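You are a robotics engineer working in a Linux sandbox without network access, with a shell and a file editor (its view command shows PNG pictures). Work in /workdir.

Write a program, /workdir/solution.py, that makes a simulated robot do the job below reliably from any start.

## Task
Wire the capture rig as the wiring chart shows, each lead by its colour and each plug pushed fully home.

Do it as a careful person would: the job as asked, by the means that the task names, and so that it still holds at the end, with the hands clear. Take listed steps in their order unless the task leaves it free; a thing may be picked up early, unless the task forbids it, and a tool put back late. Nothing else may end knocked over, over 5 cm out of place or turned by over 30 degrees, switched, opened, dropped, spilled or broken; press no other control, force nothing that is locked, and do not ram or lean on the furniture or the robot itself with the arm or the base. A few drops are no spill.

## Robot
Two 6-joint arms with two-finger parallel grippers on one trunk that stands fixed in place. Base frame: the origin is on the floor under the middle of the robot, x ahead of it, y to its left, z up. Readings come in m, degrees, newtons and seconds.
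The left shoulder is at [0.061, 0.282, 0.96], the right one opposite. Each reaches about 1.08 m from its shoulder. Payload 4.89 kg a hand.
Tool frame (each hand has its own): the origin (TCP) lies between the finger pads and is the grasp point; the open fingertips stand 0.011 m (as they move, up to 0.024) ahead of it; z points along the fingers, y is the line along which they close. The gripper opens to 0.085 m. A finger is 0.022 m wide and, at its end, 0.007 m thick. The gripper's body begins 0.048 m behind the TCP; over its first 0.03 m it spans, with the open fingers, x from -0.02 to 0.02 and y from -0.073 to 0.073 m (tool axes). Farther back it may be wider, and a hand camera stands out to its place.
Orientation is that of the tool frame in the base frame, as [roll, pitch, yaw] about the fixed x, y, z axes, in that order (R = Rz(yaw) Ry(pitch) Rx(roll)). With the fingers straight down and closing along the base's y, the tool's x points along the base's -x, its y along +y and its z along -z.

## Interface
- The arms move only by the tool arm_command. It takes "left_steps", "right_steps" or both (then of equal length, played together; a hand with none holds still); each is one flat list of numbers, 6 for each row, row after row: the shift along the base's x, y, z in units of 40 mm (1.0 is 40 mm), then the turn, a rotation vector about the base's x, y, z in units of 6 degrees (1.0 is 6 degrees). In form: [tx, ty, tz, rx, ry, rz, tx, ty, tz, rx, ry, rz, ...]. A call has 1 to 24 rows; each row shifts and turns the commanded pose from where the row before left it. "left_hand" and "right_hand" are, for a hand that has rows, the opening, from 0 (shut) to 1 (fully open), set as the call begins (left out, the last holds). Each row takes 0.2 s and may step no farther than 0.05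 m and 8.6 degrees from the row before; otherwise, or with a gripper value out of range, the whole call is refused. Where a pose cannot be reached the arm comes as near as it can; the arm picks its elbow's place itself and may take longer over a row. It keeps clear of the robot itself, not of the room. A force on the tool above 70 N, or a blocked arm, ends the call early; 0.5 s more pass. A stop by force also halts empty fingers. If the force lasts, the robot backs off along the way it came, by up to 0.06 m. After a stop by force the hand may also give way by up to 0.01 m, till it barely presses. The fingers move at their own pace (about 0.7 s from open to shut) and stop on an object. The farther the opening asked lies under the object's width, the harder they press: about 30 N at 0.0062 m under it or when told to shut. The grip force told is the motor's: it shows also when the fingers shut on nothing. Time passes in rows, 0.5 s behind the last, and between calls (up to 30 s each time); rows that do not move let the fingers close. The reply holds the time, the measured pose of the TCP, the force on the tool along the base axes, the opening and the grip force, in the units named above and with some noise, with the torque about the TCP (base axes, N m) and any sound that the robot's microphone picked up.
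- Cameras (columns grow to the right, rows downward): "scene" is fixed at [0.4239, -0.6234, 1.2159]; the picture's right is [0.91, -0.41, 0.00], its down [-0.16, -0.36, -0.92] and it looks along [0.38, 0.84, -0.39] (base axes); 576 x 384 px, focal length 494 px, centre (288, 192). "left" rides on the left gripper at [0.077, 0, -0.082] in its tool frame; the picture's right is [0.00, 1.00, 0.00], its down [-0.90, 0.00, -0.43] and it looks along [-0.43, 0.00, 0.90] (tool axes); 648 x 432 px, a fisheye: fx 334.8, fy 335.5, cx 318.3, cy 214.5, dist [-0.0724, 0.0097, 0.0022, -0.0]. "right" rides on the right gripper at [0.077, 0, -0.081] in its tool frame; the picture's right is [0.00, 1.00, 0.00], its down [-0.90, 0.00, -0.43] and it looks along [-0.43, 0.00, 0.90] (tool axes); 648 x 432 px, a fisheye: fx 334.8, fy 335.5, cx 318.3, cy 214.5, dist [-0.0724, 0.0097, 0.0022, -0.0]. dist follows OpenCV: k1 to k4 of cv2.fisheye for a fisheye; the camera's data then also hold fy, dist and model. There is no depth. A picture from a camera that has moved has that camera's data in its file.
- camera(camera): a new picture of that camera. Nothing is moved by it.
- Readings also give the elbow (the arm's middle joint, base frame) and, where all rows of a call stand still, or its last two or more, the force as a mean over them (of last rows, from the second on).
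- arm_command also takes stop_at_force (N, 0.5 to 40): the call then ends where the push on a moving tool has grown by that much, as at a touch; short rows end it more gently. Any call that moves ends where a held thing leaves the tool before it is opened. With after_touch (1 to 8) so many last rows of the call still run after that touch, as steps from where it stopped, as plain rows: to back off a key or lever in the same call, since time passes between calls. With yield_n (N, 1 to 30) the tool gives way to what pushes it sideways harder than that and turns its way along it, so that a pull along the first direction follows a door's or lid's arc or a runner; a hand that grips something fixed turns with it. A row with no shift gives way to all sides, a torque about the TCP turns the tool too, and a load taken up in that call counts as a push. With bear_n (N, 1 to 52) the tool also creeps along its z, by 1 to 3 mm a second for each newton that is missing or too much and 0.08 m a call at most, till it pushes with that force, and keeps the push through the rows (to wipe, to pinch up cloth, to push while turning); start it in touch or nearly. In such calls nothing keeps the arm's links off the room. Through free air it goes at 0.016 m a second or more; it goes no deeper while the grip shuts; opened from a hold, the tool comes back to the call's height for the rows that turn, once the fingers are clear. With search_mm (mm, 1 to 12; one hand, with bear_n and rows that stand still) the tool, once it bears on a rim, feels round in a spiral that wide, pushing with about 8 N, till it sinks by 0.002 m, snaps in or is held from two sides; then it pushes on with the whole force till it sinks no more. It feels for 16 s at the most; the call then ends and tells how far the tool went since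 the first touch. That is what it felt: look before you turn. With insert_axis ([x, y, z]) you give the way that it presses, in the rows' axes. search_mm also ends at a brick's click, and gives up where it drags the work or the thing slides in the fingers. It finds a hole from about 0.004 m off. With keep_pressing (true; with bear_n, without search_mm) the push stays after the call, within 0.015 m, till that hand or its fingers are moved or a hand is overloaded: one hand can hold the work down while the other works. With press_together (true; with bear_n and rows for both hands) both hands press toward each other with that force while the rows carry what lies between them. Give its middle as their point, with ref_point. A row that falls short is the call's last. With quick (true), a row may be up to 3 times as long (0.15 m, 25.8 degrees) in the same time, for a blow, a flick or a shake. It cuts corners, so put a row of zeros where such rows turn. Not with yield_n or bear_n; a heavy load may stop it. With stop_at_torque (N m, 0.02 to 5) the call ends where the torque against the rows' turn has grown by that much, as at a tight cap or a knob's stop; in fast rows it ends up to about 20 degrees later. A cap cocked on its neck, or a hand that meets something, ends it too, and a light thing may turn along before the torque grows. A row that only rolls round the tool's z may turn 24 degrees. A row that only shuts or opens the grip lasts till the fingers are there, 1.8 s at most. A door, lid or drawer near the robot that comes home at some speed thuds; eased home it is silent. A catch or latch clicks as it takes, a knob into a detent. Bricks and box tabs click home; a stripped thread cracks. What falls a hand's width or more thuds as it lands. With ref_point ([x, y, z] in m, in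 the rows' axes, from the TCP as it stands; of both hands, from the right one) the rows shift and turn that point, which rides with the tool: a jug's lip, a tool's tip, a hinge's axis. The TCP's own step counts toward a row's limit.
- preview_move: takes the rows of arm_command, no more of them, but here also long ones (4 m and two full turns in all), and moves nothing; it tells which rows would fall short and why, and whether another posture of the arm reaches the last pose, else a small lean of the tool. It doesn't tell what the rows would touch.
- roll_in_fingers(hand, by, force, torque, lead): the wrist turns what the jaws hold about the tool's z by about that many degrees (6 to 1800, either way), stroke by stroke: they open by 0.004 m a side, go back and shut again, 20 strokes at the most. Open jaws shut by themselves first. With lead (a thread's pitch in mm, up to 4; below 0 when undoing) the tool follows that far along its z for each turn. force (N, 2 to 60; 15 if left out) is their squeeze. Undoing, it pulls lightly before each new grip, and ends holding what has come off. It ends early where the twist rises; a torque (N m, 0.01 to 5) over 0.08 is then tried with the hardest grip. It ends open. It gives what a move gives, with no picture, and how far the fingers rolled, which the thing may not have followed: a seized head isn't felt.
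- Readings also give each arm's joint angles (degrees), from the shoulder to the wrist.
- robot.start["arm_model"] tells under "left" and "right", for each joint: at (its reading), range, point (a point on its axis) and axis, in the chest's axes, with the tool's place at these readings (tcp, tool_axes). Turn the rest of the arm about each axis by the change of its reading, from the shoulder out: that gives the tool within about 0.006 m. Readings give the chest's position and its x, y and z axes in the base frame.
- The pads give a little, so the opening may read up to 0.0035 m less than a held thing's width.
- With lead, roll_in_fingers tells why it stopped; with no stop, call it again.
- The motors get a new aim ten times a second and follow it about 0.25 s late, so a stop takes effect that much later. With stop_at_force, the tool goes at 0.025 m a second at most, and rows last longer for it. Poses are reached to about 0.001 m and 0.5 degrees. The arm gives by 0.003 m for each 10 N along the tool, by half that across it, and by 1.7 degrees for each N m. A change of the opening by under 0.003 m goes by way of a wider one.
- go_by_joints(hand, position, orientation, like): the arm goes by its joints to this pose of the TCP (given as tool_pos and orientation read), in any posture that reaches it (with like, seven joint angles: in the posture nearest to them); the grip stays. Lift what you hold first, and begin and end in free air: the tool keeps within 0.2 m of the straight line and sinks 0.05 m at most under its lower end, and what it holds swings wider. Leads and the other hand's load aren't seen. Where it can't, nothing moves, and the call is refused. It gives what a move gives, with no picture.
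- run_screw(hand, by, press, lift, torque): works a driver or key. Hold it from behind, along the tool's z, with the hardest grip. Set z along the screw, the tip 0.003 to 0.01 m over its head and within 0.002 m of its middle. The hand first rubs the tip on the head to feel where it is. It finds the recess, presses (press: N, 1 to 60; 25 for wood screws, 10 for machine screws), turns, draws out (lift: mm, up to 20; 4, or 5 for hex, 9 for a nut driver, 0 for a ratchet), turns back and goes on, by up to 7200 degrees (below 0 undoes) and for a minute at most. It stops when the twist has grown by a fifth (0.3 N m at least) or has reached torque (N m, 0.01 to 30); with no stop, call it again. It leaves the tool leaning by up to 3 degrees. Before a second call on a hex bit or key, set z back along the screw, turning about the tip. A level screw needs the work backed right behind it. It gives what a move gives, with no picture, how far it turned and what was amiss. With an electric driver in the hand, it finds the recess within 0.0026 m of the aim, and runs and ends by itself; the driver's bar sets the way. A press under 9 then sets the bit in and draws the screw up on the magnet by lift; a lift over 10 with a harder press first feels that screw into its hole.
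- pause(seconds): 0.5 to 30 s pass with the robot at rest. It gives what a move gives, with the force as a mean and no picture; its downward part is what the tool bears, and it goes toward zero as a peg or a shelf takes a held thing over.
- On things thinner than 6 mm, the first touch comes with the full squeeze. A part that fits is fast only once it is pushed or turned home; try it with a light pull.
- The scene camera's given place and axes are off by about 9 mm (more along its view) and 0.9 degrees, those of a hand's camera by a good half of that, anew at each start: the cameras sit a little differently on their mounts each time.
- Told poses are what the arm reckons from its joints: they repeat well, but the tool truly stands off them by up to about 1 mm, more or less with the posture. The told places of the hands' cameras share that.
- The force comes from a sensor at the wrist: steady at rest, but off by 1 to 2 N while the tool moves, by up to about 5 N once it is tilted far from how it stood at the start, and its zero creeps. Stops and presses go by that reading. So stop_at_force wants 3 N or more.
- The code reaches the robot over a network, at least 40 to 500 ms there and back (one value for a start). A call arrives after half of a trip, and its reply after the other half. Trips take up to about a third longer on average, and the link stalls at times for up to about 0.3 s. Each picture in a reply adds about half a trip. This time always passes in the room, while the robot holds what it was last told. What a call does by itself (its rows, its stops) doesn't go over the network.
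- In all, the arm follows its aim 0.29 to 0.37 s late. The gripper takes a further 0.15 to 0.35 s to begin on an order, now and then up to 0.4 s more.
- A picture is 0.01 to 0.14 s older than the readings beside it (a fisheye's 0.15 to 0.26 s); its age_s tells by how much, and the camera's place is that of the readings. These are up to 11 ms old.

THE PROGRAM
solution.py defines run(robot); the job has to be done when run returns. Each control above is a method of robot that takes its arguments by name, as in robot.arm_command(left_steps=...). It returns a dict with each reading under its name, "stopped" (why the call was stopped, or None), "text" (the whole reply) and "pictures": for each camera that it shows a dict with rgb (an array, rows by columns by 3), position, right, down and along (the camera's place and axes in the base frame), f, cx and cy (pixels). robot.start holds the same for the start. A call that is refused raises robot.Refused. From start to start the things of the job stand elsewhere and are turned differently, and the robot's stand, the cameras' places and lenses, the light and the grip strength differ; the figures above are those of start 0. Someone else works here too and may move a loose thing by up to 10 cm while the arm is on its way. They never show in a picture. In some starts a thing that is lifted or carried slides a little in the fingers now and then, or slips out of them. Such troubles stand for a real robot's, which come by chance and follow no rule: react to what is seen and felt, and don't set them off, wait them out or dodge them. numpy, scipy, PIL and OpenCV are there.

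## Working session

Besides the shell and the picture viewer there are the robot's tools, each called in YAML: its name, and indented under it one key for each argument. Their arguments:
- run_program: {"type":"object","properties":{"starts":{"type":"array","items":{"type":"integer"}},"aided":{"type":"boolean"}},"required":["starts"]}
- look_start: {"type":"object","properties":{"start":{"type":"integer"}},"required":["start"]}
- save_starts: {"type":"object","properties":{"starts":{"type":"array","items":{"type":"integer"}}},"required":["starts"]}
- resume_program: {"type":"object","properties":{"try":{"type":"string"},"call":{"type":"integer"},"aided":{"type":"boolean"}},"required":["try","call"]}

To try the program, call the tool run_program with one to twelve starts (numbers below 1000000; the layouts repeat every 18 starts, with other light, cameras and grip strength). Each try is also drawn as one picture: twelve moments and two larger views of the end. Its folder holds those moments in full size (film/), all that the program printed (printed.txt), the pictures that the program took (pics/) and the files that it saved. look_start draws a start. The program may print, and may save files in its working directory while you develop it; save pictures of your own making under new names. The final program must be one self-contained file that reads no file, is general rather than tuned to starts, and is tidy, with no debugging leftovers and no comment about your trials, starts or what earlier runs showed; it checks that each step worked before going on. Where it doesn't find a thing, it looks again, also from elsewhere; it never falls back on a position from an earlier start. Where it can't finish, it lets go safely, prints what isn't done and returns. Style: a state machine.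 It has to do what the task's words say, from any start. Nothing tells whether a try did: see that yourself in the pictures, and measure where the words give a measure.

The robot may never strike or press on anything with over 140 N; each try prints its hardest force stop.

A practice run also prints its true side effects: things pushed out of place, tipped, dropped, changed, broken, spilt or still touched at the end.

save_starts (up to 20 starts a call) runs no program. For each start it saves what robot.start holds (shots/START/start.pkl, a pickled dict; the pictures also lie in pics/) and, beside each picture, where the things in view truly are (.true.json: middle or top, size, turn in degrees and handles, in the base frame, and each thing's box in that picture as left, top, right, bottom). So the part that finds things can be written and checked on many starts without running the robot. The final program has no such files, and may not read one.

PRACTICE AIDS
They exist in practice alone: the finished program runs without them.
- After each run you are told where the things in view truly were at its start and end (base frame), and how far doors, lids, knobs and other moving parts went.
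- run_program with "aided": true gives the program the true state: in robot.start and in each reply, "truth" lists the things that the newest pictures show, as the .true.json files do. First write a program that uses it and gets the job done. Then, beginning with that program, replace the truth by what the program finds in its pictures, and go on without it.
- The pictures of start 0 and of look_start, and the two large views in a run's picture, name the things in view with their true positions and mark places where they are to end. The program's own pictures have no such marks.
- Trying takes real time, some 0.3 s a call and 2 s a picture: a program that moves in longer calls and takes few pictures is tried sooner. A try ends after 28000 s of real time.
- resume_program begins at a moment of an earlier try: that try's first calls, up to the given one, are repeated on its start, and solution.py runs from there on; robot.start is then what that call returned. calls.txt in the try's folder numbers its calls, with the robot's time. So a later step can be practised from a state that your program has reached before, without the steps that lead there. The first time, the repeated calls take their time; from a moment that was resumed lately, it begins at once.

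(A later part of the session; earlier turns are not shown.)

```bash
cd /workdir; ls; ls dev runs; cat dev/p1_base.py; cat dev/p2_rig.py
```

```text
dev
pics
runs
shots
solution.py
start0
v
dev:
exp1.py
exp2.py
expbase.py
geo.py
lib.py
mont.py
mv.py
p1_base.py
p2_rig.py
p5_arm.py
t1.py
t2.py
t3.py
tags.py
tri0.py

runs:
002_start0
003_start0
004_start1
004_start10
004_start12
004_start13
004_start15
004_start16
004_start2
004_start3
005_start0
005_start3
005_start9
006_start0
006_start9
"""Wire the capture rig: four leads, eight plugs, as the wiring chart shows.

Each hand first calibrates its camera on the sockets of the rig. Then, plug by plug, the program
finds the plug, picks it up, measures how it lies in the fingers, pushes it into its socket till
it clicks and tries it with a light pull. At the end it looks at all sockets once more.
"""
from dataclasses import dataclass, field

import cv2
import numpy as np
from scipy import ndimage
from scipy.optimize import least_squares
from scipy.spatial import cKDTree
from scipy.spatial.transform import Rotation

MM = 0.001
UP = np.array([0.0, 0.0, 1.0])
HANDS = ("left", "right")


def turn(axis, degrees):
    return Rotation.from_euler(axis, degrees, degrees=True).as_matrix()


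def heading(yaw):
    return np.array([np.cos(np.radians(yaw)), np.sin(np.radians(yaw)), 0.0])


def yaw_of(vector):
    return float(np.degrees(np.arctan2(vector[1], vector[0])))


def wrap(degrees):
    return (degrees + 180.0) % 360.0 - 180.0


def unit(vector):
    return vector / np.maximum(np.linalg.norm(vector, axis=-1, keepdims=True), 1e-12)


def tool_axes(yaw, tilt):
    """Fingers down and leaning by tilt toward yaw, with the camera trailing behind."""
    return turn("z", yaw) @ turn("y", -tilt) @ np.diag([-1.0, 1.0, -1.0])


def sample(image, uv, border=0.0):
    """Bilinear values of an image at pixel places of any shape."""
    flat = np.asarray(uv, np.float32).reshape(-1, 2)
    padded = np.vstack([flat, np.zeros((-len(flat) % 256, 2), np.float32)]).reshape(-1, 256, 2)
    out = cv2.remap(image, padded, None, cv2.INTER_LINEAR, borderValue=(border,) * 4)
    return out.reshape((-1,) + image.shape[2:])[:len(flat)].reshape(uv.shape[:-1] + image.shape[2:])


# ---------------------------------------------------------------------------------------------
# Pictures
# ---------------------------------------------------------------------------------------------

class View:
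    """A picture with its camera. mount corrects the told place and axes (camera axes)."""

    def __init__(self, data, mount=None):
        self.rgb = np.asarray(data["rgb"])
        self.told_place = np.array(data["position"], float)
        left, _, right = np.linalg.svd(np.array([data["right"], data["down"], data["along"]], float).T)
        self.told_axes = left @ right
        self.focal = np.array([data["f"], data.get("fy", data["f"])], float)
        self.centre = np.array([data["cx"], data["cy"]], float)
        self.dist = np.array(data["dist"], float) if data.get("model") == "fisheye" else None
        self.size = np.array(self.rgb.shape[1::-1])
        self.cache = {}
        self.set_mount(np.zeros(6) if mount is None else mount)

    def set_mount(self, mount):
        self.place = self.told_place + self.told_axes @ mount[:3]
        self.axes = self.told_axes @ Rotation.from_rotvec(mount[3:]).as_matrix()

    def stretch(self, angle):
        square, k = angle * angle, self.dist
        return 1 + square * (k[0] + square * (k[1] + square * (k[2] + square * k[3])))

    def project(self, points):
        local = (np.asarray(points, float) - self.place) @ self.axes
        if self.dist is None:
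            return local[..., :2] / np.maximum(local[..., 2:], 1e-6) * self.focal + self.centre
        radius = np.hypot(local[..., 0], local[..., 1]) + 1e-12
        angle = np.minimum(np.arctan2(radius, local[..., 2]), 1.6)
        return local[..., :2] * (angle * self.stretch(angle) / radius)[..., None] * self.focal + self.centre

    def rays(self, uv):
        flat = (np.asarray(uv, float) - self.centre) / self.focal
        if self.dist is None:
            return unit(np.concatenate([flat, np.ones_like(flat[..., :1])], -1)) @ self.axes.T
        radius = np.linalg.norm(flat, axis=-1, keepdims=True) + 1e-12
        angle = radius
        for _ in range(8):
            angle = radius / self.stretch(angle)
        return np.concatenate([flat / radius * np.sin(angle), np.cos(angle)], -1) @ self.axes.T

    def at_height(self, uv, z):
        rays = self.rays(uv)
        return self.place + rays * ((z - self.place[2]) / np.minimum(rays[..., 2], -1e-3))[..., None]

    def shows(self, uv, margin=4):
        inside = np.all((uv > margin) & (uv < self.size - 1 - margin), -1)
        return inside & (np.linalg.norm((uv - self.centre) / self.focal, axis=-1) < 0.97)

    def balanced(self):
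        """The picture with its colour cast taken out, scaled so that the usual grey is 1."""
        if "balanced" not in self.cache:
            image = cv2.GaussianBlur(self.rgb.astype(np.float32), (0, 0), 0.6)
            pixels = image[::4, ::4].reshape(-1, 3)
            high, low = pixels.max(1), pixels.min(1)
            grey = pixels[(high - low < 0.3 * high) & (high > 70) & (high < 245)]
            grey = grey if len(grey) > 50 else pixels
            grey = grey[grey.sum(1) >= np.percentile(grey.sum(1), 35)]
            self.cache["balanced"] = image / np.maximum(np.median(grey, 0), 1).astype(np.float32)
        return self.cache["balanced"]


# ---------------------------------------------------------------------------------------------
# The rig
# ---------------------------------------------------------------------------------------------

# Sockets: place along the rail from the hub's middle (to the left), shape, colour of the case.
SOCKETS = {
    "BATTERY OUT": (0.260, "barrel", "orange"), "CAM 1 DATA": (0.165, "data", "blue"),
    "hub POWER": (0.078, "barrel", "white"), "hub CAM 1": (0.026, "data", "white"),
    "hub CAM 2": (-0.026, "data", "white"), "hub LIGHT": (-0.078, "jack", "white"),
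    "CAM 2 DATA": (-0.165, "data", "green"), "STROBE SYNC": (-0.250, "jack", "black"),
}
HUB_SOCKETS = [name for name in SOCKETS if name.startswith("hub")]
SOCKET_SIZE = {"barrel": (0.0066, 0.0066), "jack": (0.0048, 0.0048), "data": (0.0130, 0.0096)}
SOCKET_HEIGHT = 0.050
NOMINAL_TABLE = 0.740
# Cases: colour, middle along the rail, half width, depth, top over the sockets' line.
CASES = (("orange", 0.260, 0.040, 0.090, 0.030), ("blue", 0.165, 0.024, 0.055, 0.027),
         ("white", 0.0, 0.110, 0.080, 0.025), ("green", -0.165, 0.024, 0.055, 0.027),
         ("black", -0.250, 0.029, 0.058, 0.026))
RAIL_TOP, RAIL_HALF_LENGTH = -0.028, 0.320
PATCH_STEP = 0.25 * MM


class Rig:
    """The rig's frame: origin amid the hub's sockets, x into the fronts, y along the rail."""

    def __init__(self, origin, yaw):
        self.origin, self.yaw, self.axes = np.array(origin, float), float(yaw), turn("z", yaw)
        self.table = self.origin[2] - SOCKET_HEIGHT

    def to_base(self, local):
        return self.origin + np.asarray(local, float) @ self.axes.T

    def to_local(self, points):
        return (np.asarray(points, float) - self.origin) @ self.axes

    def socket(self, name):
        return self.to_base([0.0, SOCKETS[name][0], 0.0])


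def case_maps(view):
    """For each case colour, how much each pixel looks like it (0 to 1)."""
    r, g, b = np.moveaxis(view.balanced(), -1, 0)
    high = np.maximum(np.maximum(r, g), b) + 0.05
    tint = (high - 0.05 - np.minimum(np.minimum(r, g), b)) / high
    plain = np.clip(1.5 - tint / 0.2, 0, 1)
    return {"orange": np.clip((r - np.maximum(g, b)) / high / 0.25 - 0.5, 0, 1),
            "blue": np.clip((b - np.maximum(r, g)) / high / 0.15 - 0.5, 0, 1),
            "green": np.clip((g - np.maximum(r, b)) / high / 0.12 - 0.5, 0, 1),
            "white": plain * np.clip(high / 0.3 - 1.5, 0, 1),
            "black": np.clip(2.5 - high / 0.25, 0, 1)}


def find_rig(view):
    """A rough place of the rig from its row of coloured cases, and how well they match (0 to 1)."""
    maps = {name: cv2.GaussianBlur(image, (0, 0), 1.5) for name, image in case_maps(view).items()}
    probes = []
    for colour, middle, half, depth, top in CASES:
        across = middle + np.linspace(-half + 0.005, half - 0.005, 4)
        inside = [[0.0, y, z] for y in across for z in (-0.022, -0.010, top - 0.018)]
        inside += [[x, y, top] for y in across[[0, 3]] for x in (0.008, depth - 0.008)]
        outside = [[0.0, y, RAIL_TOP - 0.007] for y in across]
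        probes.append((colour, np.array(inside), np.array(outside)))

    def match(places, yaw):
        total = 0.0
        for colour, inside, outside in probes:
            def mean(points):
                uv = view.project(places[:, None] + points @ turn("z", yaw).T)
                return sample(maps[colour], uv).mean(1)
            total = total + mean(inside) - (0.0 if colour == "white" else 0.6 * mean(outside))
        return total / len(probes)

    best, centre, yaw = 0.0, np.array([0.86, 0.0, NOMINAL_TABLE + SOCKET_HEIGHT]), 0.0
    for span_x, span_y, step, span_yaw, step_yaw in ((0.16, 0.26, 0.01, 16, 4), (0.012, 0.012, 0.002, 3, 1)):
        grid = np.mgrid[-span_x:span_x + 1e-9:step, -span_y:span_y + 1e-9:step, 0:1].reshape(3, -1).T + centre
        yaws = yaw + np.arange(-span_yaw, span_yaw + 1e-9, step_yaw)
        scores = np.array([match(grid, one) for one in yaws])
        row, column = np.unravel_index(scores.argmax(), scores.shape)
        best, centre, yaw = float(scores[row, column]), grid[column], yaws[row]
    return Rig(centre, yaw), best


def socket_pattern(name):
    """What a socket looks like in socket_match's patch: high on the socket."""
    _, shape, case = SOCKETS[name]
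    width, height = np.array(SOCKET_SIZE[shape]) + (0.0 if case == "white" else 1.2 * MM)
    half_y, half_z = (int(round((side / 2 + (0.0015 if shape == "data" else 0.003)) / PATCH_STEP))
                      for side in (width, height))
    z, y = np.mgrid[-half_z:half_z + 1, -half_y:half_y + 1] * PATCH_STEP
    if shape == "data":
        depth = np.minimum(width / 2 - np.abs(y), height / 2 - np.abs(z))
    else:
        depth = width / 2 - np.hypot(y, z)
    if case == "black":
        return np.exp(-((depth - 0.3 * MM) / (0.6 * MM)) ** 2).astype(np.float32)
    return (0.5 + 0.5 * np.tanh(depth / (0.5 * MM))).astype(np.float32)


def socket_match(view, rig, name, reach):
    """How well a socket matches at each shift (up, left) within reach of its expected place."""
    pattern, case = socket_pattern(name), SOCKETS[name][2]
    half_z, half_y = np.array(pattern.shape) // 2 + int(round(reach / PATCH_STEP))
    z, y = np.mgrid[-half_z:half_z + 1, -half_y:half_y + 1] * PATCH_STEP
    uv = view.project(rig.to_base(np.stack([0 * y, y + SOCKETS[name][0], z], -1)))
    r, g, b = np.moveaxis(sample(view.balanced(), uv), -1, 0)
    patch = {"white": -(r + g + b), "black": r + g + b, "orange": b - r, "blue": r - b, "green": r - g}[case]
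    return cv2.matchTemplate(np.ascontiguousarray(patch), pattern, cv2.TM_CCOEFF_NORMED)


def peak_shift(scores):
    """The best shift (left, up) in a map of socket_match, to a fraction of a step, and its score."""
    row, column = np.unravel_index(scores.argmax(), scores.shape)
    if not (0 < row < scores.shape[0] - 1 and 0 < column < scores.shape[1] - 1):
        return np.zeros(2), 0.0

    def fraction(before, peak, after):
        return 0.5 * (before - after) / min(before - 2 * peak + after, -1e-9)

    place = np.array([column + fraction(*scores[row, column - 1:column + 2]),
                      row + fraction(*scores[row - 1:row + 2, column])])
    return (place - np.array(scores.shape[::-1]) // 2) * PATCH_STEP, float(scores[row, column])


def spot_sockets(view, rig, reach, names=tuple(SOCKETS)):
    """Pixel places of the sockets that the picture shows clearly."""
    def clear(name):
        uv = view.project(rig.socket(name))
        return view.shows(uv, 14) and np.linalg.norm(rig.socket(name) - view.place) < 0.45

    if reach > 0.003:
        row = [np.maximum(socket_match(view, rig, name, reach), 0) for name in HUB_SOCKETS if clear(name)]
        if len(row) < 2:
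            return {}
        shift, _ = peak_shift(sum(ndimage.gaussian_filter(scores ** 2, 4) for scores in row))
        rig, reach = Rig(rig.to_base([0.0, *shift]), rig.yaw), 0.005
    found = {}
    for name in filter(clear, names):
        shift, score = peak_shift(socket_match(view, rig, name, reach))
        if score > (0.6 if SOCKETS[name][2] == "black" else 0.75):
            found[name] = view.project(rig.socket(name) + rig.axes @ [0.0, *shift])
    return found


def calibrate(views, spots, rig, mount):
    """The camera's mount and the rig's place that fit the spotted sockets best, and the misfit (px)."""
    def misfits(x):
        trial, errors = Rig(x[6:9], x[9]), []
        for view, found in zip(views, spots):
            view.set_mount(x[:6])
            if found:
                places = view.project(np.array([trial.socket(name) for name in found]))
                errors.append((places - np.array(list(found.values()))).ravel() / 0.4)
        height = (x[8] - NOMINAL_TABLE - SOCKET_HEIGHT) / 0.003
        return np.concatenate(errors + [x[:3] / 0.006, x[3:6] / 0.012, [height, (x[9] - rig.yaw) / 3]])

    fit = least_squares(misfits, np.r_[mount, rig.origin, rig.yaw], loss="soft_l1", x_scale=[MM] * 9 + [0.1])
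    errors = misfits(fit.x)[:-8] * 0.4
    return fit.x[:6], Rig(fit.x[6:9], fit.x[9]), float(np.sqrt(np.mean(np.minimum(errors ** 2, 9))))
```

```bash
cd /workdir; cat dev/p5_arm.py; cat dev/expbase.py; cat dev/exp2.py; cat dev/lib.py dev/tags.py dev/mont.py
```

```text
# ---------------------------------------------------------------------------------------------
# The arms
# ---------------------------------------------------------------------------------------------

FULL_OPENING = 0.085
CAMERA_IN_TOOL = np.array([0.077, 0.0, -0.082])
GAZE_IN_TOOL = unit(np.array([-0.43, 0.0, 0.90]))


class Arm:
    """One arm with its gripper and camera. rig is the rig's place as this arm reckons it."""

    def __init__(self, robot, name, readings):
        self.robot, self.name, self.readings = robot, name, readings
        self.side = 1.0 if name == "left" else -1.0
        self.mount, self.rig, self.sounds = np.zeros(6), None, []
        self.aim, self.aim_axes = self.place, self.axes

    def reading(self, key):
        return self.readings[f"{self.name}_{key}"]

    @property
    def place(self):
        return np.array(self.reading("tool_pos"), float)

    @property
    def axes(self):
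        return Rotation.from_euler("xyz", self.reading("orientation"), degrees=True).as_matrix()

    @property
    def gap(self):
        return float(self.reading("finger_gap"))

    @property
    def force(self):
        return np.array(self.readings.get(f"{self.name}_mean force", self.reading("ft_force")), float)

    def note(self, reply):
        for hand in HANDS:
            self.readings.pop(f"{hand}_mean force", None)
        self.readings.update(reply)
        if reply.get("heard"):
            self.sounds.append(str(reply["heard"]))
        return reply

    def rows_to(self, place, axes, step, turn_step=8.0, turn_vector=None):
        """Rows from the present aim to a pose, which becomes the aim."""
        shift = np.asarray(place, float) - self.aim
        if turn_vector is None:
            turn_vector = Rotation.from_matrix(axes @ self.aim_axes.T).as_rotvec(degrees=True)
        count = int(np.ceil(max(np.linalg.norm(shift) / step, np.linalg.norm(turn_vector) / turn_step, 0.5)))
        self.aim, self.aim_axes = np.array(place, float), axes
        return [np.r_[shift / 0.04, turn_vector / 6.0] / count] * count

    def play(self, rows, gap=None, **options):
        """Runs rows. Returns why they were stopped, or None."""
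        if gap is not None:
            options[f"{self.name}_hand"] = float(np.clip(gap / FULL_OPENING, 0, 1))
        for first in range(0, len(rows), 24):
            options[f"{self.name}_steps"] = [float(value) for row in rows[first:first + 24] for value in row]
            stopped = self.note(self.robot.arm_command(**options))["stopped"]
            if stopped:
                self.aim, self.aim_axes = self.place, self.axes
                return stopped
        return None

    def move(self, place, axes=None, step=0.035, rest=0, gap=None, **options):
        rows = self.rows_to(place, self.aim_axes if axes is None else axes, step)
        return self.play(rows + [np.zeros(6)] * rest, gap, **options)

    def set_gap(self, gap):
        self.play([np.zeros(6)] * 4, gap)

    def feel(self):
        """The mean force on the tool at rest."""
        self.note(self.robot.pause(seconds=0.5))
        return self.force

    def look(self):
        reply = self.robot.camera(camera=self.name)
        self.readings["truth"] = reply.get("truth")
        return View(reply["pictures"][self.name], self.mount)

    def gaze_pose(self, target, yaw, tilt, distance):
        """The tool's pose that puts target in the middle of the picture."""
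        axes = tool_axes(yaw, tilt)
        return np.asarray(target, float) - axes @ (GAZE_IN_TOOL * distance + CAMERA_IN_TOOL), axes

import pickle
LEADS={'red':('BATTERY OUT','hub POWER'),'blue':('CAM 1 DATA','hub CAM 1'),'green':('hub CAM 2','CAM 2 DATA'),'yellow':('hub LIGHT','STROBE SYNC')}
FRONT={'red':0.015,'blue':0.0135,'green':0.0135,'yellow':0.013}
TIP={'red':0.025,'blue':0.0265,'green':0.0265,'yellow':0.027}
LOG=open('log.txt','w')
def log(*a): print(*a,file=LOG,flush=True)
np.set_printoptions(precision=4,suppress=True,linewidth=200)
REC=[]
def look(arm,tag):
    v=arm.look(); REC.append(dict(tag=tag,hand=arm.name,mount=arm.mount.copy(),place=v.told_place,truth=arm.readings['truth'],tool=(arm.place,arm.axes),gap=arm.gap,rig=None if arm.rig is None else (arm.rig.origin,arm.rig.yaw)))
    pickle.dump(REC,open('rec.pkl','wb')); return v
def goto(arm,place,yaw,tilt,step=0.035,rest=2,gap=None,**o):
    if np.linalg.norm(arm.aim-arm.place)>0.002: arm.aim,arm.aim_axes=arm.place,arm.axes
    y0=arm.yaw; t0=arm.tilt; p0=arm.aim.copy()
    n=int(np.ceil(max(abs(yaw-y0)/7,abs(tilt-t0)/4,np.linalg.norm(place-p0)/step,0.5))); rows=[]
    for k in range(1,n+1):
        f=k/n; rows+=arm.rows_to(p0+(place-p0)*f,tool_axes(y0+(yaw-y0)*f,t0+(tilt-t0)*f),0.05,8.5)
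    arm.yaw,arm.tilt=yaw,tilt
    s=arm.play(rows+[np.zeros(6)]*rest,gap,**o)
    if s: log('STOP',s)
    e=np.linalg.norm(arm.place-place)
    if e>0.003: log('SHORT',arm.name,place,yaw,e)
def survey(arm):
    s=arm.side; arm.yaw=arm.tilt=0
    goto(arm,arm.gaze_pose([0.85,0.08*s,0.79],0,30,0.33)[0],0,30)
    vs=[look(arm,'survey')]; rig,sc=find_rig(vs[0]); sp=[spot_sockets(vs[0],rig,0.02)]
    arm.mount,rig,e=calibrate(vs,sp,rig,arm.mount)
    for y,yaw,tilt in ((0.05,-35,25),(0.05,0,5),(0.08,25,25),(0.19,0,30)):
        goto(arm,arm.gaze_pose(rig.to_base([-0.01,y*s,0]),yaw*s,tilt,0.22)[0],yaw*s,tilt)
        vs.append(look(arm,'survey')); sp.append(spot_sockets(vs[-1],rig,0.02)); arm.mount,rig,e=calibrate(vs,sp,rig,arm.mount)
    sp=[spot_sockets(v,rig,0.003) for v in vs]; arm.mount,arm.rig,e=calibrate(vs,sp,rig,arm.mount)
    log(arm.name,arm.rig.origin,arm.rig.yaw,arm.mount,e); park(arm)
def park(arm): goto(arm,np.array([0.55,0.42*arm.side,1.0]),0,0,rest=0)
def tint(v,col):
    r,g,b=np.moveaxis(v.balanced(),-1,0); h=np.maximum(np.maximum(r,g),b)+0.05
    return {'red':r-np.maximum(g,b)-np.abs(g-b),'blue':b-np.maximum(r,g),'green':g-np.maximum(r,b),'yellow':np.minimum(r,g)-b}[col]/h
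def true_plugs(arm,v,col):
    out=[]
    for t in arm.readings['truth']:
        if t['name']==col+' plug':
            c=np.array(t['centre'])
            if arm.rig.to_local(c)[0]>-0.02 and c[2]>0.785: continue
            a=heading(t['yaw']+90); m=tint(v,col); k=np.array([0.018,0.021,0.024])[:,None]
            if sample(m,v.project(c+a*k)).mean()>sample(m,v.project(c-a*k)).mean(): a=-a
            out.append((c,yaw_of(a),t['tilt'],t['foot_top_z']))
    return out
TILT=10
def overview(arm,tag):
    goto(arm,arm.rig.to_base([-0.17,0.06*arm.side,0.26]),0,-10,gap=0.085); return look(arm,tag)
def pick(arm,col,c,yaw):
    lim=(-185,140) if arm.side>0 else (-140,185)
    if yaw>lim[1]: yaw-=360
    if yaw<lim[0]: yaw+=360
    R=tool_axes(yaw,0); goto(arm,c+UP*0.22-R@CAMERA_IN_TOOL,yaw,0,gap=0.034); look(arm,'above '+col)
    a=heading(yaw); R=tool_axes(yaw,TILT); g=c+a*(FRONT[col]-0.017)-R[:,2]*0.0198
    g[2]=max(g[2],0.7665)
    goto(arm,g+UP*0.06,yaw,TILT); look(arm,'pre '+col)
    goto(arm,g+UP*0.012,yaw,TILT,step=0.012); look(arm,'near '+col)
    goto(arm,g,yaw,TILT,step=0.006); f=arm.force
    arm.set_gap(0); p,R=arm.place,arm.axes; tip=(c+a*TIP[col]-p)@R; tip[1]=0
    log('grip',col,c,yaw,'gap',arm.gap,f,arm.force); look(arm,'grip '+col)
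    goto(arm,np.r_[g[:2],0.86],yaw,TILT,step=0.015,rest=0)
    return tip
def insert(arm,col,name,tip,off=(0,0)):
    R=tool_axes(arm.rig.yaw,TILT); S=arm.rig.socket(name)+np.array([0,*off]); at=lambda d: S+arm.rig.axes[:,0]*d-R@tip
    goto(arm,at(-0.04)+UP*0.05,arm.rig.yaw,TILT,step=0.02,rest=0)
    goto(arm,at(-0.025),arm.rig.yaw,TILT,step=0.012); look(arm,'held '+col+' '+name)
    goto(arm,at(-0.004),arm.rig.yaw,TILT,step=0.007); f0=arm.force; log('pre',name,(arm.place-at(-0.004))*1e3,f0)
    arm.sounds.clear(); L=TIP[col]-FRONT[col]
    for d in np.arange(0.0,L+0.008,0.002):
        arm.move(at(d),step=0.002,rest=2); f=arm.force-f0; log('  ',round(d*1e3),np.round((arm.place-at(0))*1e3,1),np.round(f,1),arm.sounds)
        if f[0]<-22: break
    ok=bool(arm.sounds)
    arm.move(arm.aim+np.clip(f*[0.00012,0.00015,0.0003],-0.004,0.004),rest=2); log('  relax',np.round(arm.force-f0,1))
    look(arm,'in '+col+' '+name)
    arm.set_gap(0.028); goto(arm,arm.aim+np.array([-0.01,0,0.08]),arm.rig.yaw,TILT,step=0.015,rest=0)
    return ok
def apex(arm,v,col):
    ps=true_plugs(arm,v,col); m=tint(v,col)>0.25
    vv,uu=np.nonzero(m); P=v.at_height(np.c_[uu,vv].astype(float),0.742); L=arm.rig.to_local(P)
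    P=P[(L[:,0]<-0.008)&(L[:,0]>-0.4)&(np.abs(L[:,1])<0.5)]
    c=(ps[0][0]+ps[1][0])/2; P=P[np.linalg.norm(P-c,axis=1)<0.27]; d=np.linalg.norm(P-c,axis=1); A=P[d>d.max()-0.006].mean(0)
    log('apex',col,A,d.max()); return A,yaw_of(c-A)
def hang_lay(arm,col,lane,pics=False):
    goto(arm,arm.rig.to_base([-0.17,0.2*arm.side,0.24]),0,-10,gap=0.085); v=look(arm,'over '+col)
    A,u=apex(arm,v,col); yaw=wrap(u+90*arm.side)
    goto(arm,np.r_[A[:2],0.86],yaw,0,gap=0.03); look(arm,'apex')
    goto(arm,np.r_[A[:2],0.775],yaw,0,step=0.015,rest=0)
    arm.move(np.r_[A[:2],0.7635],step=0.002,stop_at_force=4); log('down',arm.place); arm.move(arm.aim+UP*0.0012,gap=0,rest=5); log('gap',arm.gap,arm.force); look(arm,'apexgrip')
    goto(arm,arm.rig.to_base([-0.14,0.2*arm.side,0.27]),yaw,0,step=0.02); log('lifted',arm.force,arm.gap); look(arm,'hang'); arm.robot.camera(camera='scene')
    yaw=90*arm.side
    goto(arm,arm.rig.to_base([-0.17,lane,0.27]),yaw,0,step=0.015,rest=6); look(arm,'hang2'); arm.robot.camera(camera='scene')
    log([t for t in arm.readings['truth'] if t['name']==col+' plug'],arm.place)
    for x,z in ((-0.13,0.22),(-0.14,0.18),(-0.19,0.135),(-0.245,0.07),(-0.285,0.0),(-0.295,-0.02)):
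        goto(arm,arm.rig.to_base([x,lane,z]),yaw,0,step=0.01,rest=0)
        if pics: arm.robot.camera(camera='scene')
    arm.set_gap(0.03); goto(arm,arm.aim+UP*0.1,yaw,0,step=0.02,rest=0)
    v=overview(arm,'laid '+col); log('laid',col,[(arm.rig.to_local(p[0]),)+p[1:] for p in true_plugs(arm,v,col)]); return v
def run(robot):
    rd=dict(robot.start); arms={h:Arm(robot,h,rd) for h in HANDS}; L,R=arms['left'],arms['right']
    R.yaw=R.tilt=0; park(R)
    for h in HANDS: survey(arms[h])
    first=abs(robot.start['left_tool_pos'][0]-0.6621)<0.002
    if first:
        P=R.rig.to_base([-0.06,-0.1,0.04]); goto(R,P,0,10)
        for d in ([0,0,0],[0,0,0],[2,0,0],[2,0,0],[2,0,0],[2,0,0],[2,0,0],[-10,0,0],[0,0,10],[0,0,-10],[0,10,0],[0,-10,0],[0,0,0.5],[0,0,0.5],[0,0,0.5],[0,0,-0.5],[0,0,-0.5],[0,0,-0.5],[0,0.5,0],[0,0.5,0],[0,-0.5,0],[0,-0.5,0]):
            R.move(R.aim+np.array(d)*MM,rest=1,step=0.005); log('step',d,np.round((R.place-R.aim)*1e3,1),np.round(Rotation.from_matrix(R.axes@R.aim_axes.T).as_rotvec(degrees=True),2))
    for col,arm,lane in (('yellow',R,-0.2),('green',L,-0.03),('blue',R,0.06),('red',L,0.22)):
        hang_lay(arm,col,lane,pics=(col=='green')); park(arm)
import glob,json,os
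_d=os.path.dirname(os.path.abspath(__file__))
for _f in sorted(glob.glob(_d+'/p[0-9]_*.py')): exec(compile(open(_f).read(),_f,'exec'))
np.set_printoptions(precision=4,suppress=True,linewidth=200)
def load(path,mount=None):
    d=json.load(open(path[:-4]+'.json')); d['rgb']=cv2.imread(path)[...,::-1].copy(); return View(d,mount)
import pickle,glob,sys,numpy as np,json
def recs(run):
    R=pickle.load(open(run+'/rec.pkl','rb')); fs=[f for f in sorted(glob.glob(run+'/pics/*.png')) if not f.split('/')[-1].startswith('000') and 'scene' not in f]
    for r,f in zip(R,fs): r['file']=f
    return R[:len(fs)]
if __name__=='__main__':
    print(' '.join(r['file'] for r in recs(sys.argv[1]) if any(r['tag'].startswith(t) for t in sys.argv[2:])))
import sys,cv2,numpy as np,os
def mont(paths,out,cols=3,scale=1.0,crop=None):
    ims=[]
    for p in paths:
        im=cv2.imread(p)
        if crop: im=im[crop[1]:crop[3],crop[0]:crop[2]]
        im=cv2.resize(im,None,fx=scale,fy=scale,interpolation=cv2.INTER_CUBIC if scale>1 else cv2.INTER_AREA)
        cv2.putText(im,os.path.basename(p)[:-4],(5,18),0,0.55,(0,0,255),2); ims.append(im)
    h=max(i.shape[0] for i in ims); w=max(i.shape[1] for i in ims)
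    ims=[cv2.copyMakeBorder(i,0,h-i.shape[0],0,w-i.shape[1],0) for i in ims]
    while len(ims)%cols: ims.append(np.zeros_like(ims[0]))
    cv2.imwrite(out,np.vstack([np.hstack(ims[i:i+cols]) for i in range(0,len(ims),cols)]))
if __name__=='__main__':
    a=sys.argv[1:]; crop=None
    if a[0].startswith('c='): crop=[int(x) for x in a[0][2:].split(',')]; a=a[1:]
    mont(a[3:],a[0],int(a[1]),float(a[2]),crop)
```

```bash
cd /workdir; cat runs/006_start0/log.txt | cut -c1-260; echo; cat runs/006_start9/log.txt | cut -c1-260
```

```text
left [0.8621 0.0653 0.7912] 0.13404529226178985 [-0.0012  0.0006  0.0024 -0.0093 -0.0013  0.007 ] 0.1607053029244704
right [0.8618 0.0654 0.7896] 0.029761159831066353 [-0.006  -0.0045  0.0026 -0.0068 -0.0101 -0.0033] 0.14144339164811562
step [0, 0, 0] [-0.   0.8 -1.2] [-0.2  -0.    0.07]
step [0, 0, 0] [-0.   0.8 -1.2] [-0.2  -0.    0.07]
step [2, 0, 0] [ 0.2  1.  -1.2] [-0.2  -0.    0.07]
step [2, 0, 0] [ 0.9  1.2 -1. ] [-0.2  -0.    0.07]
step [2, 0, 0] [ 0.7  0.3 -0.8] [-0.2  -0.    0.07]
step [2, 0, 0] [-0.1  0.9 -0.9] [-0.2  -0.    0.07]
step [2, 0, 0] [-0.   0.8 -0.8] [-0.2  -0.    0.07]
step [-10, 0, 0] [ 1.   0.7 -1.2] [-0.2  -0.    0.07]
step [0, 0, 10] [ 0.6  0.5 -1.2] [-0.2  -0.    0.07]
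step [0, 0, -10] [ 0.9  0.7 -1. ] [-0.2  -0.    0.07]
step [0, 10, 0] [ 0.6  0.4 -0.8] [-0.2  -0.    0.07]
step [0, -10, 0] [ 0.6  0.9 -0.7] [-0.2  -0.    0.07]
step [0, 0, 0.5] [ 0.5  0.9 -1.3] [-0.2  -0.    0.07]
step [0, 0, 0.5] [ 0.5  1.  -1.1] [-0.2  -0.    0.07]
step [0, 0, 0.5] [ 0.5  1.  -1.7] [-0.2  -0.    0.07]
step [0, 0, -0.5] [ 0.5  1.  -1.1] [-0.2  -0.    0.07]
step [0, 0, -0.5] [ 0.5  1.  -0.6] [-0.2  -0.    0.07]
step [0, 0, -0.5] [ 0.7  0.9 -1.1] [-0.2  -0.    0.07]
step [0, 0.5, 0] [ 0.7  0.4 -1. ] [-0.2  -0.    0.07]
step [0, 0.5, 0] [ 1.   1.  -0.9] [-0.2  -0.    0.07]
step [0, -0.5, 0] [ 0.6  0.4 -0.8] [-0.2  -0.    0.07]
step [0, -0.5, 0] [ 0.6  1.  -0.8] [-0.2  -0.    0.07]
apex yellow [ 0.6945 -0.2386  0.742 ] 0.23016125617486352
down [ 0.6953 -0.2375  0.7635]
gap 0.004 [-0.07 -0.34 -0.22]
lifted [-0.55  0.37 -0.46] 0.0036
[{'name': 'yellow plug', 'centre': [0.683, -0.103, 0.807], 'size': [0.012, 0.012, 0.054], 'yaw': -90.0, 'tilt': 5, 'foot_top_z': [0.78, 0.834]}, {'name': 'yellow plug', 'centre': [0.683, -0.196, 0.821], 'size': [0.012, 0.012, 0.054], 'yaw': -89.0, 'tilt': 10, 
laid yellow [(array([-0.0929, -0.1633, -0.0426]), -21.0, 88, [0.74, 0.754]), (array([-0.0829, -0.2763, -0.0436]), -18.0, 90, [0.74, 0.752])]
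apex green [0.6942 0.287  0.742 ] 0.22579068741750724
down [0.6941 0.2871 0.7679]
gap 0.004 [ 0.43  0.3  -0.31]
lifted [-0.2   0.24 -1.11] 0.004
[{'name': 'green plug', 'centre': [0.694, -0.01, 0.809], 'size': [0.015, 0.014, 0.053], 'yaw': -90.0, 'tilt': 5, 'foot_top_z': [0.782, 0.836]}, {'name': 'green plug', 'centre': [0.696, 0.076, 0.824], 'size': [0.015, 0.014, 0.053], 'yaw': -90.0, 'tilt': 5, 'foo
laid green [(array([-0.1303, -0.069 , -0.0422]), -6.000000000000001, 83, [0.738, 0.759]), (array([-0.1502, -0.019 , -0.0412]), -10.0, 76, [0.737, 0.763])]
apex blue [ 0.762  -0.1254  0.742 ] 0.2270747568876576
down [ 0.7635 -0.125   0.7756]
gap 0.0 [-0.43  0.08  0.52]
lifted [-0.54  0.06  0.18] 0.0
[{'name': 'blue plug', 'centre': [0.668, 0.091, 0.747], 'size': [0.015, 0.014, 0.053], 'yaw': 11.0, 'tilt': 90, 'foot_top_z': [0.74, 0.754]}, {'name': 'blue plug', 'centre': [0.722, 0.086, 0.747], 'size': [0.015, 0.014, 0.053], 'yaw': 26.0, 'tilt': 90, 'foot_t
laid blue [(array([-0.1938,  0.0258, -0.0426]), 101.0, 90, [0.74, 0.754]), (array([-0.1398,  0.0207, -0.0426]), 116.00000000000001, 90, [0.74, 0.754])]
apex red [0.6836 0.4112 0.742 ] 0.22587412246053948
down [0.6841 0.4104 0.7636]
gap 0.004 [-1.26  0.48  0.02]
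lifted [-0.22  0.03 -1.25] 0.004
[{'name': 'red plug', 'centre': [0.693, 0.271, 0.812], 'size': [0.012, 0.012, 0.05], 'yaw': -90.0, 'tilt': 5, 'foot_top_z': [0.786, 0.837]}, {'name': 'red plug', 'centre': [0.681, 0.313, 0.824], 'size': [0.012, 0.012, 0.05], 'yaw': -90.0, 'tilt': 5, 'foot_top_
laid red [(array([-0.0788,  0.1328, -0.0442]), -18.0, 86, [0.739, 0.755]), (array([-0.0855,  0.2679, -0.0452]), 4.0, 90, [0.74, 0.752])]

left [ 0.8123 -0.0346  0.7911] 0.16061573399250872 [-0.0006 -0.0006 -0.0047 -0.0033  0.0041 -0.0055] 0.176809381324509
right [ 0.8122 -0.0343  0.789 ] 0.09446609498265522 [ 0.0044 -0.0047  0.0136 -0.0006 -0.0032 -0.0011] 0.175432547563038
apex yellow [ 0.7817 -0.3798  0.742 ] 0.2299070319484126
down [ 0.7815 -0.3796  0.7637]
gap 0.0036 [ 0.13  0.9  -0.32]
lifted [-0.01  0.17 -1.04] 0.0036
[{'name': 'yellow plug', 'centre': [0.633, -0.202, 0.804], 'size': [0.012, 0.012, 0.054], 'yaw': -90.0, 'tilt': 5, 'foot_top_z': [0.776, 0.831]}, {'name': 'yellow plug', 'centre': [0.63, -0.269, 0.822], 'size': [0.012, 0.012, 0.054], 'yaw': -90.0, 'tilt': 6, '
laid yellow [(array([-0.1525, -0.1425, -0.042 ]), -6.000000000000001, 88, [0.739, 0.754]), (array([-0.1677, -0.2524, -0.042 ]), -5.0, 89, [0.74, 0.753])]
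apex green [0.7498 0.3258 0.742 ] 0.2260686339576501
down [0.7496 0.3258 0.7643]
gap 0.0036 [-0.07 -0.05  0.07]
lifted [-0.17 -0.21 -0.87] 0.0036
[{'name': 'green plug', 'centre': [0.641, -0.077, 0.808], 'size': [0.015, 0.014, 0.053], 'yaw': -91.0, 'tilt': 6, 'foot_top_z': [0.78, 0.835]}, {'name': 'green plug', 'centre': [0.647, -0.016, 0.829], 'size': [0.015, 0.014, 0.053], 'yaw': -89.0, 'tilt': 6, 'fo
laid green [(array([-0.1005, -0.0651, -0.0411]), 2.0, 75, [0.737, 0.764]), (array([-0.0842,  0.0168, -0.0421]), 9.0, 82, [0.738, 0.759])]
apex blue [ 0.6103 -0.2292  0.742 ] 0.2120225232676743
down [ 0.6101 -0.229   0.7634]
gap 0.0036 [ 0.15  0.53 -0.73]
lifted [-0.2   0.51 -1.19] 0.0036
[{'name': 'blue plug', 'centre': [0.643, 0.038, 0.83], 'size': [0.015, 0.014, 0.053], 'yaw': -92.0, 'tilt': 21, 'foot_top_z': [0.802, 0.857]}, {'name': 'blue plug', 'centre': [0.646, -0.02, 0.819], 'size': [0.015, 0.014, 0.053], 'yaw': -91.0, 'tilt': 31, 'foot
laid blue [(array([-0.0961,  0.1065, -0.041 ]), 41.0, 86, [0.739, 0.757]), (array([-0.0953, -0.0235, -0.041 ]), 29.000000000000004, 90, [0.74, 0.756])]
apex red [0.5883 0.2083 0.742 ] 0.22593506913421976
down [0.5886 0.2078 0.7634]
gap 0.0041 [-0.29  0.02  1.93]
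lifted [-0.2  -0.23 -0.65] 0.0041
[{'name': 'red plug', 'centre': [0.64, 0.096, 0.818], 'size': [0.012, 0.012, 0.05], 'yaw': -90.0, 'tilt': 17, 'foot_top_z': [0.792, 0.843]}, {'name': 'red plug', 'centre': [0.641, 0.215, 0.827], 'size': [0.012, 0.012, 0.05], 'yaw': -90.0, 'tilt': 3, 'foot_top_
laid red [(array([-0.125 ,  0.1129, -0.0441]), -68.0, 91, [0.74, 0.755]), (array([-0.0885,  0.2828, -0.0451]), 13.0, 90, [0.74, 0.753])]
```

```bash
cd /workdir; ls runs/006_start0/pics | grep png | tr '\n' ' '; python3 dev/mont.py v/a.png 3 0.8 $(python3 dev/tags.py runs/006_start0 laid) $(python3 dev/tags.py runs/006_start9 laid) $(python3 dev/tags.py runs/006_start0 "over blue"); python3 dev/mont.py v/b.png 4 0.7 $(ls runs/006_start0/pics/*scene.png | head -16)
```

```text
000_left.png 000_right.png 000_scene.png 004_left.png 006_left.png 009_left.png 011_left.png 014_left.png 018_right.png 020_right.png 023_right.png 025_right.png 028_right.png 061_right.png 063_right.png 068_right.png 071_right.png 072_scene.png 074_right.png 075_scene.png 088_right.png 092_left.png 094_left.png 099_left.png 101_left.png 103_scene.png 105_left.png 106_scene.png 108_scene.png 110_scene.png 112_scene.png 114_scene.png 116_scene.png 118_scene.png 122_left.png 126_right.png 128_right.png 133_right.png 135_right.png 136_scene.png 138_right.png 139_scene.png 150_right.png 154_left.png 156_left.png 161_left.png 163_left.png 164_scene.png 166_left.png 167_scene.png 178_left.png 
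```

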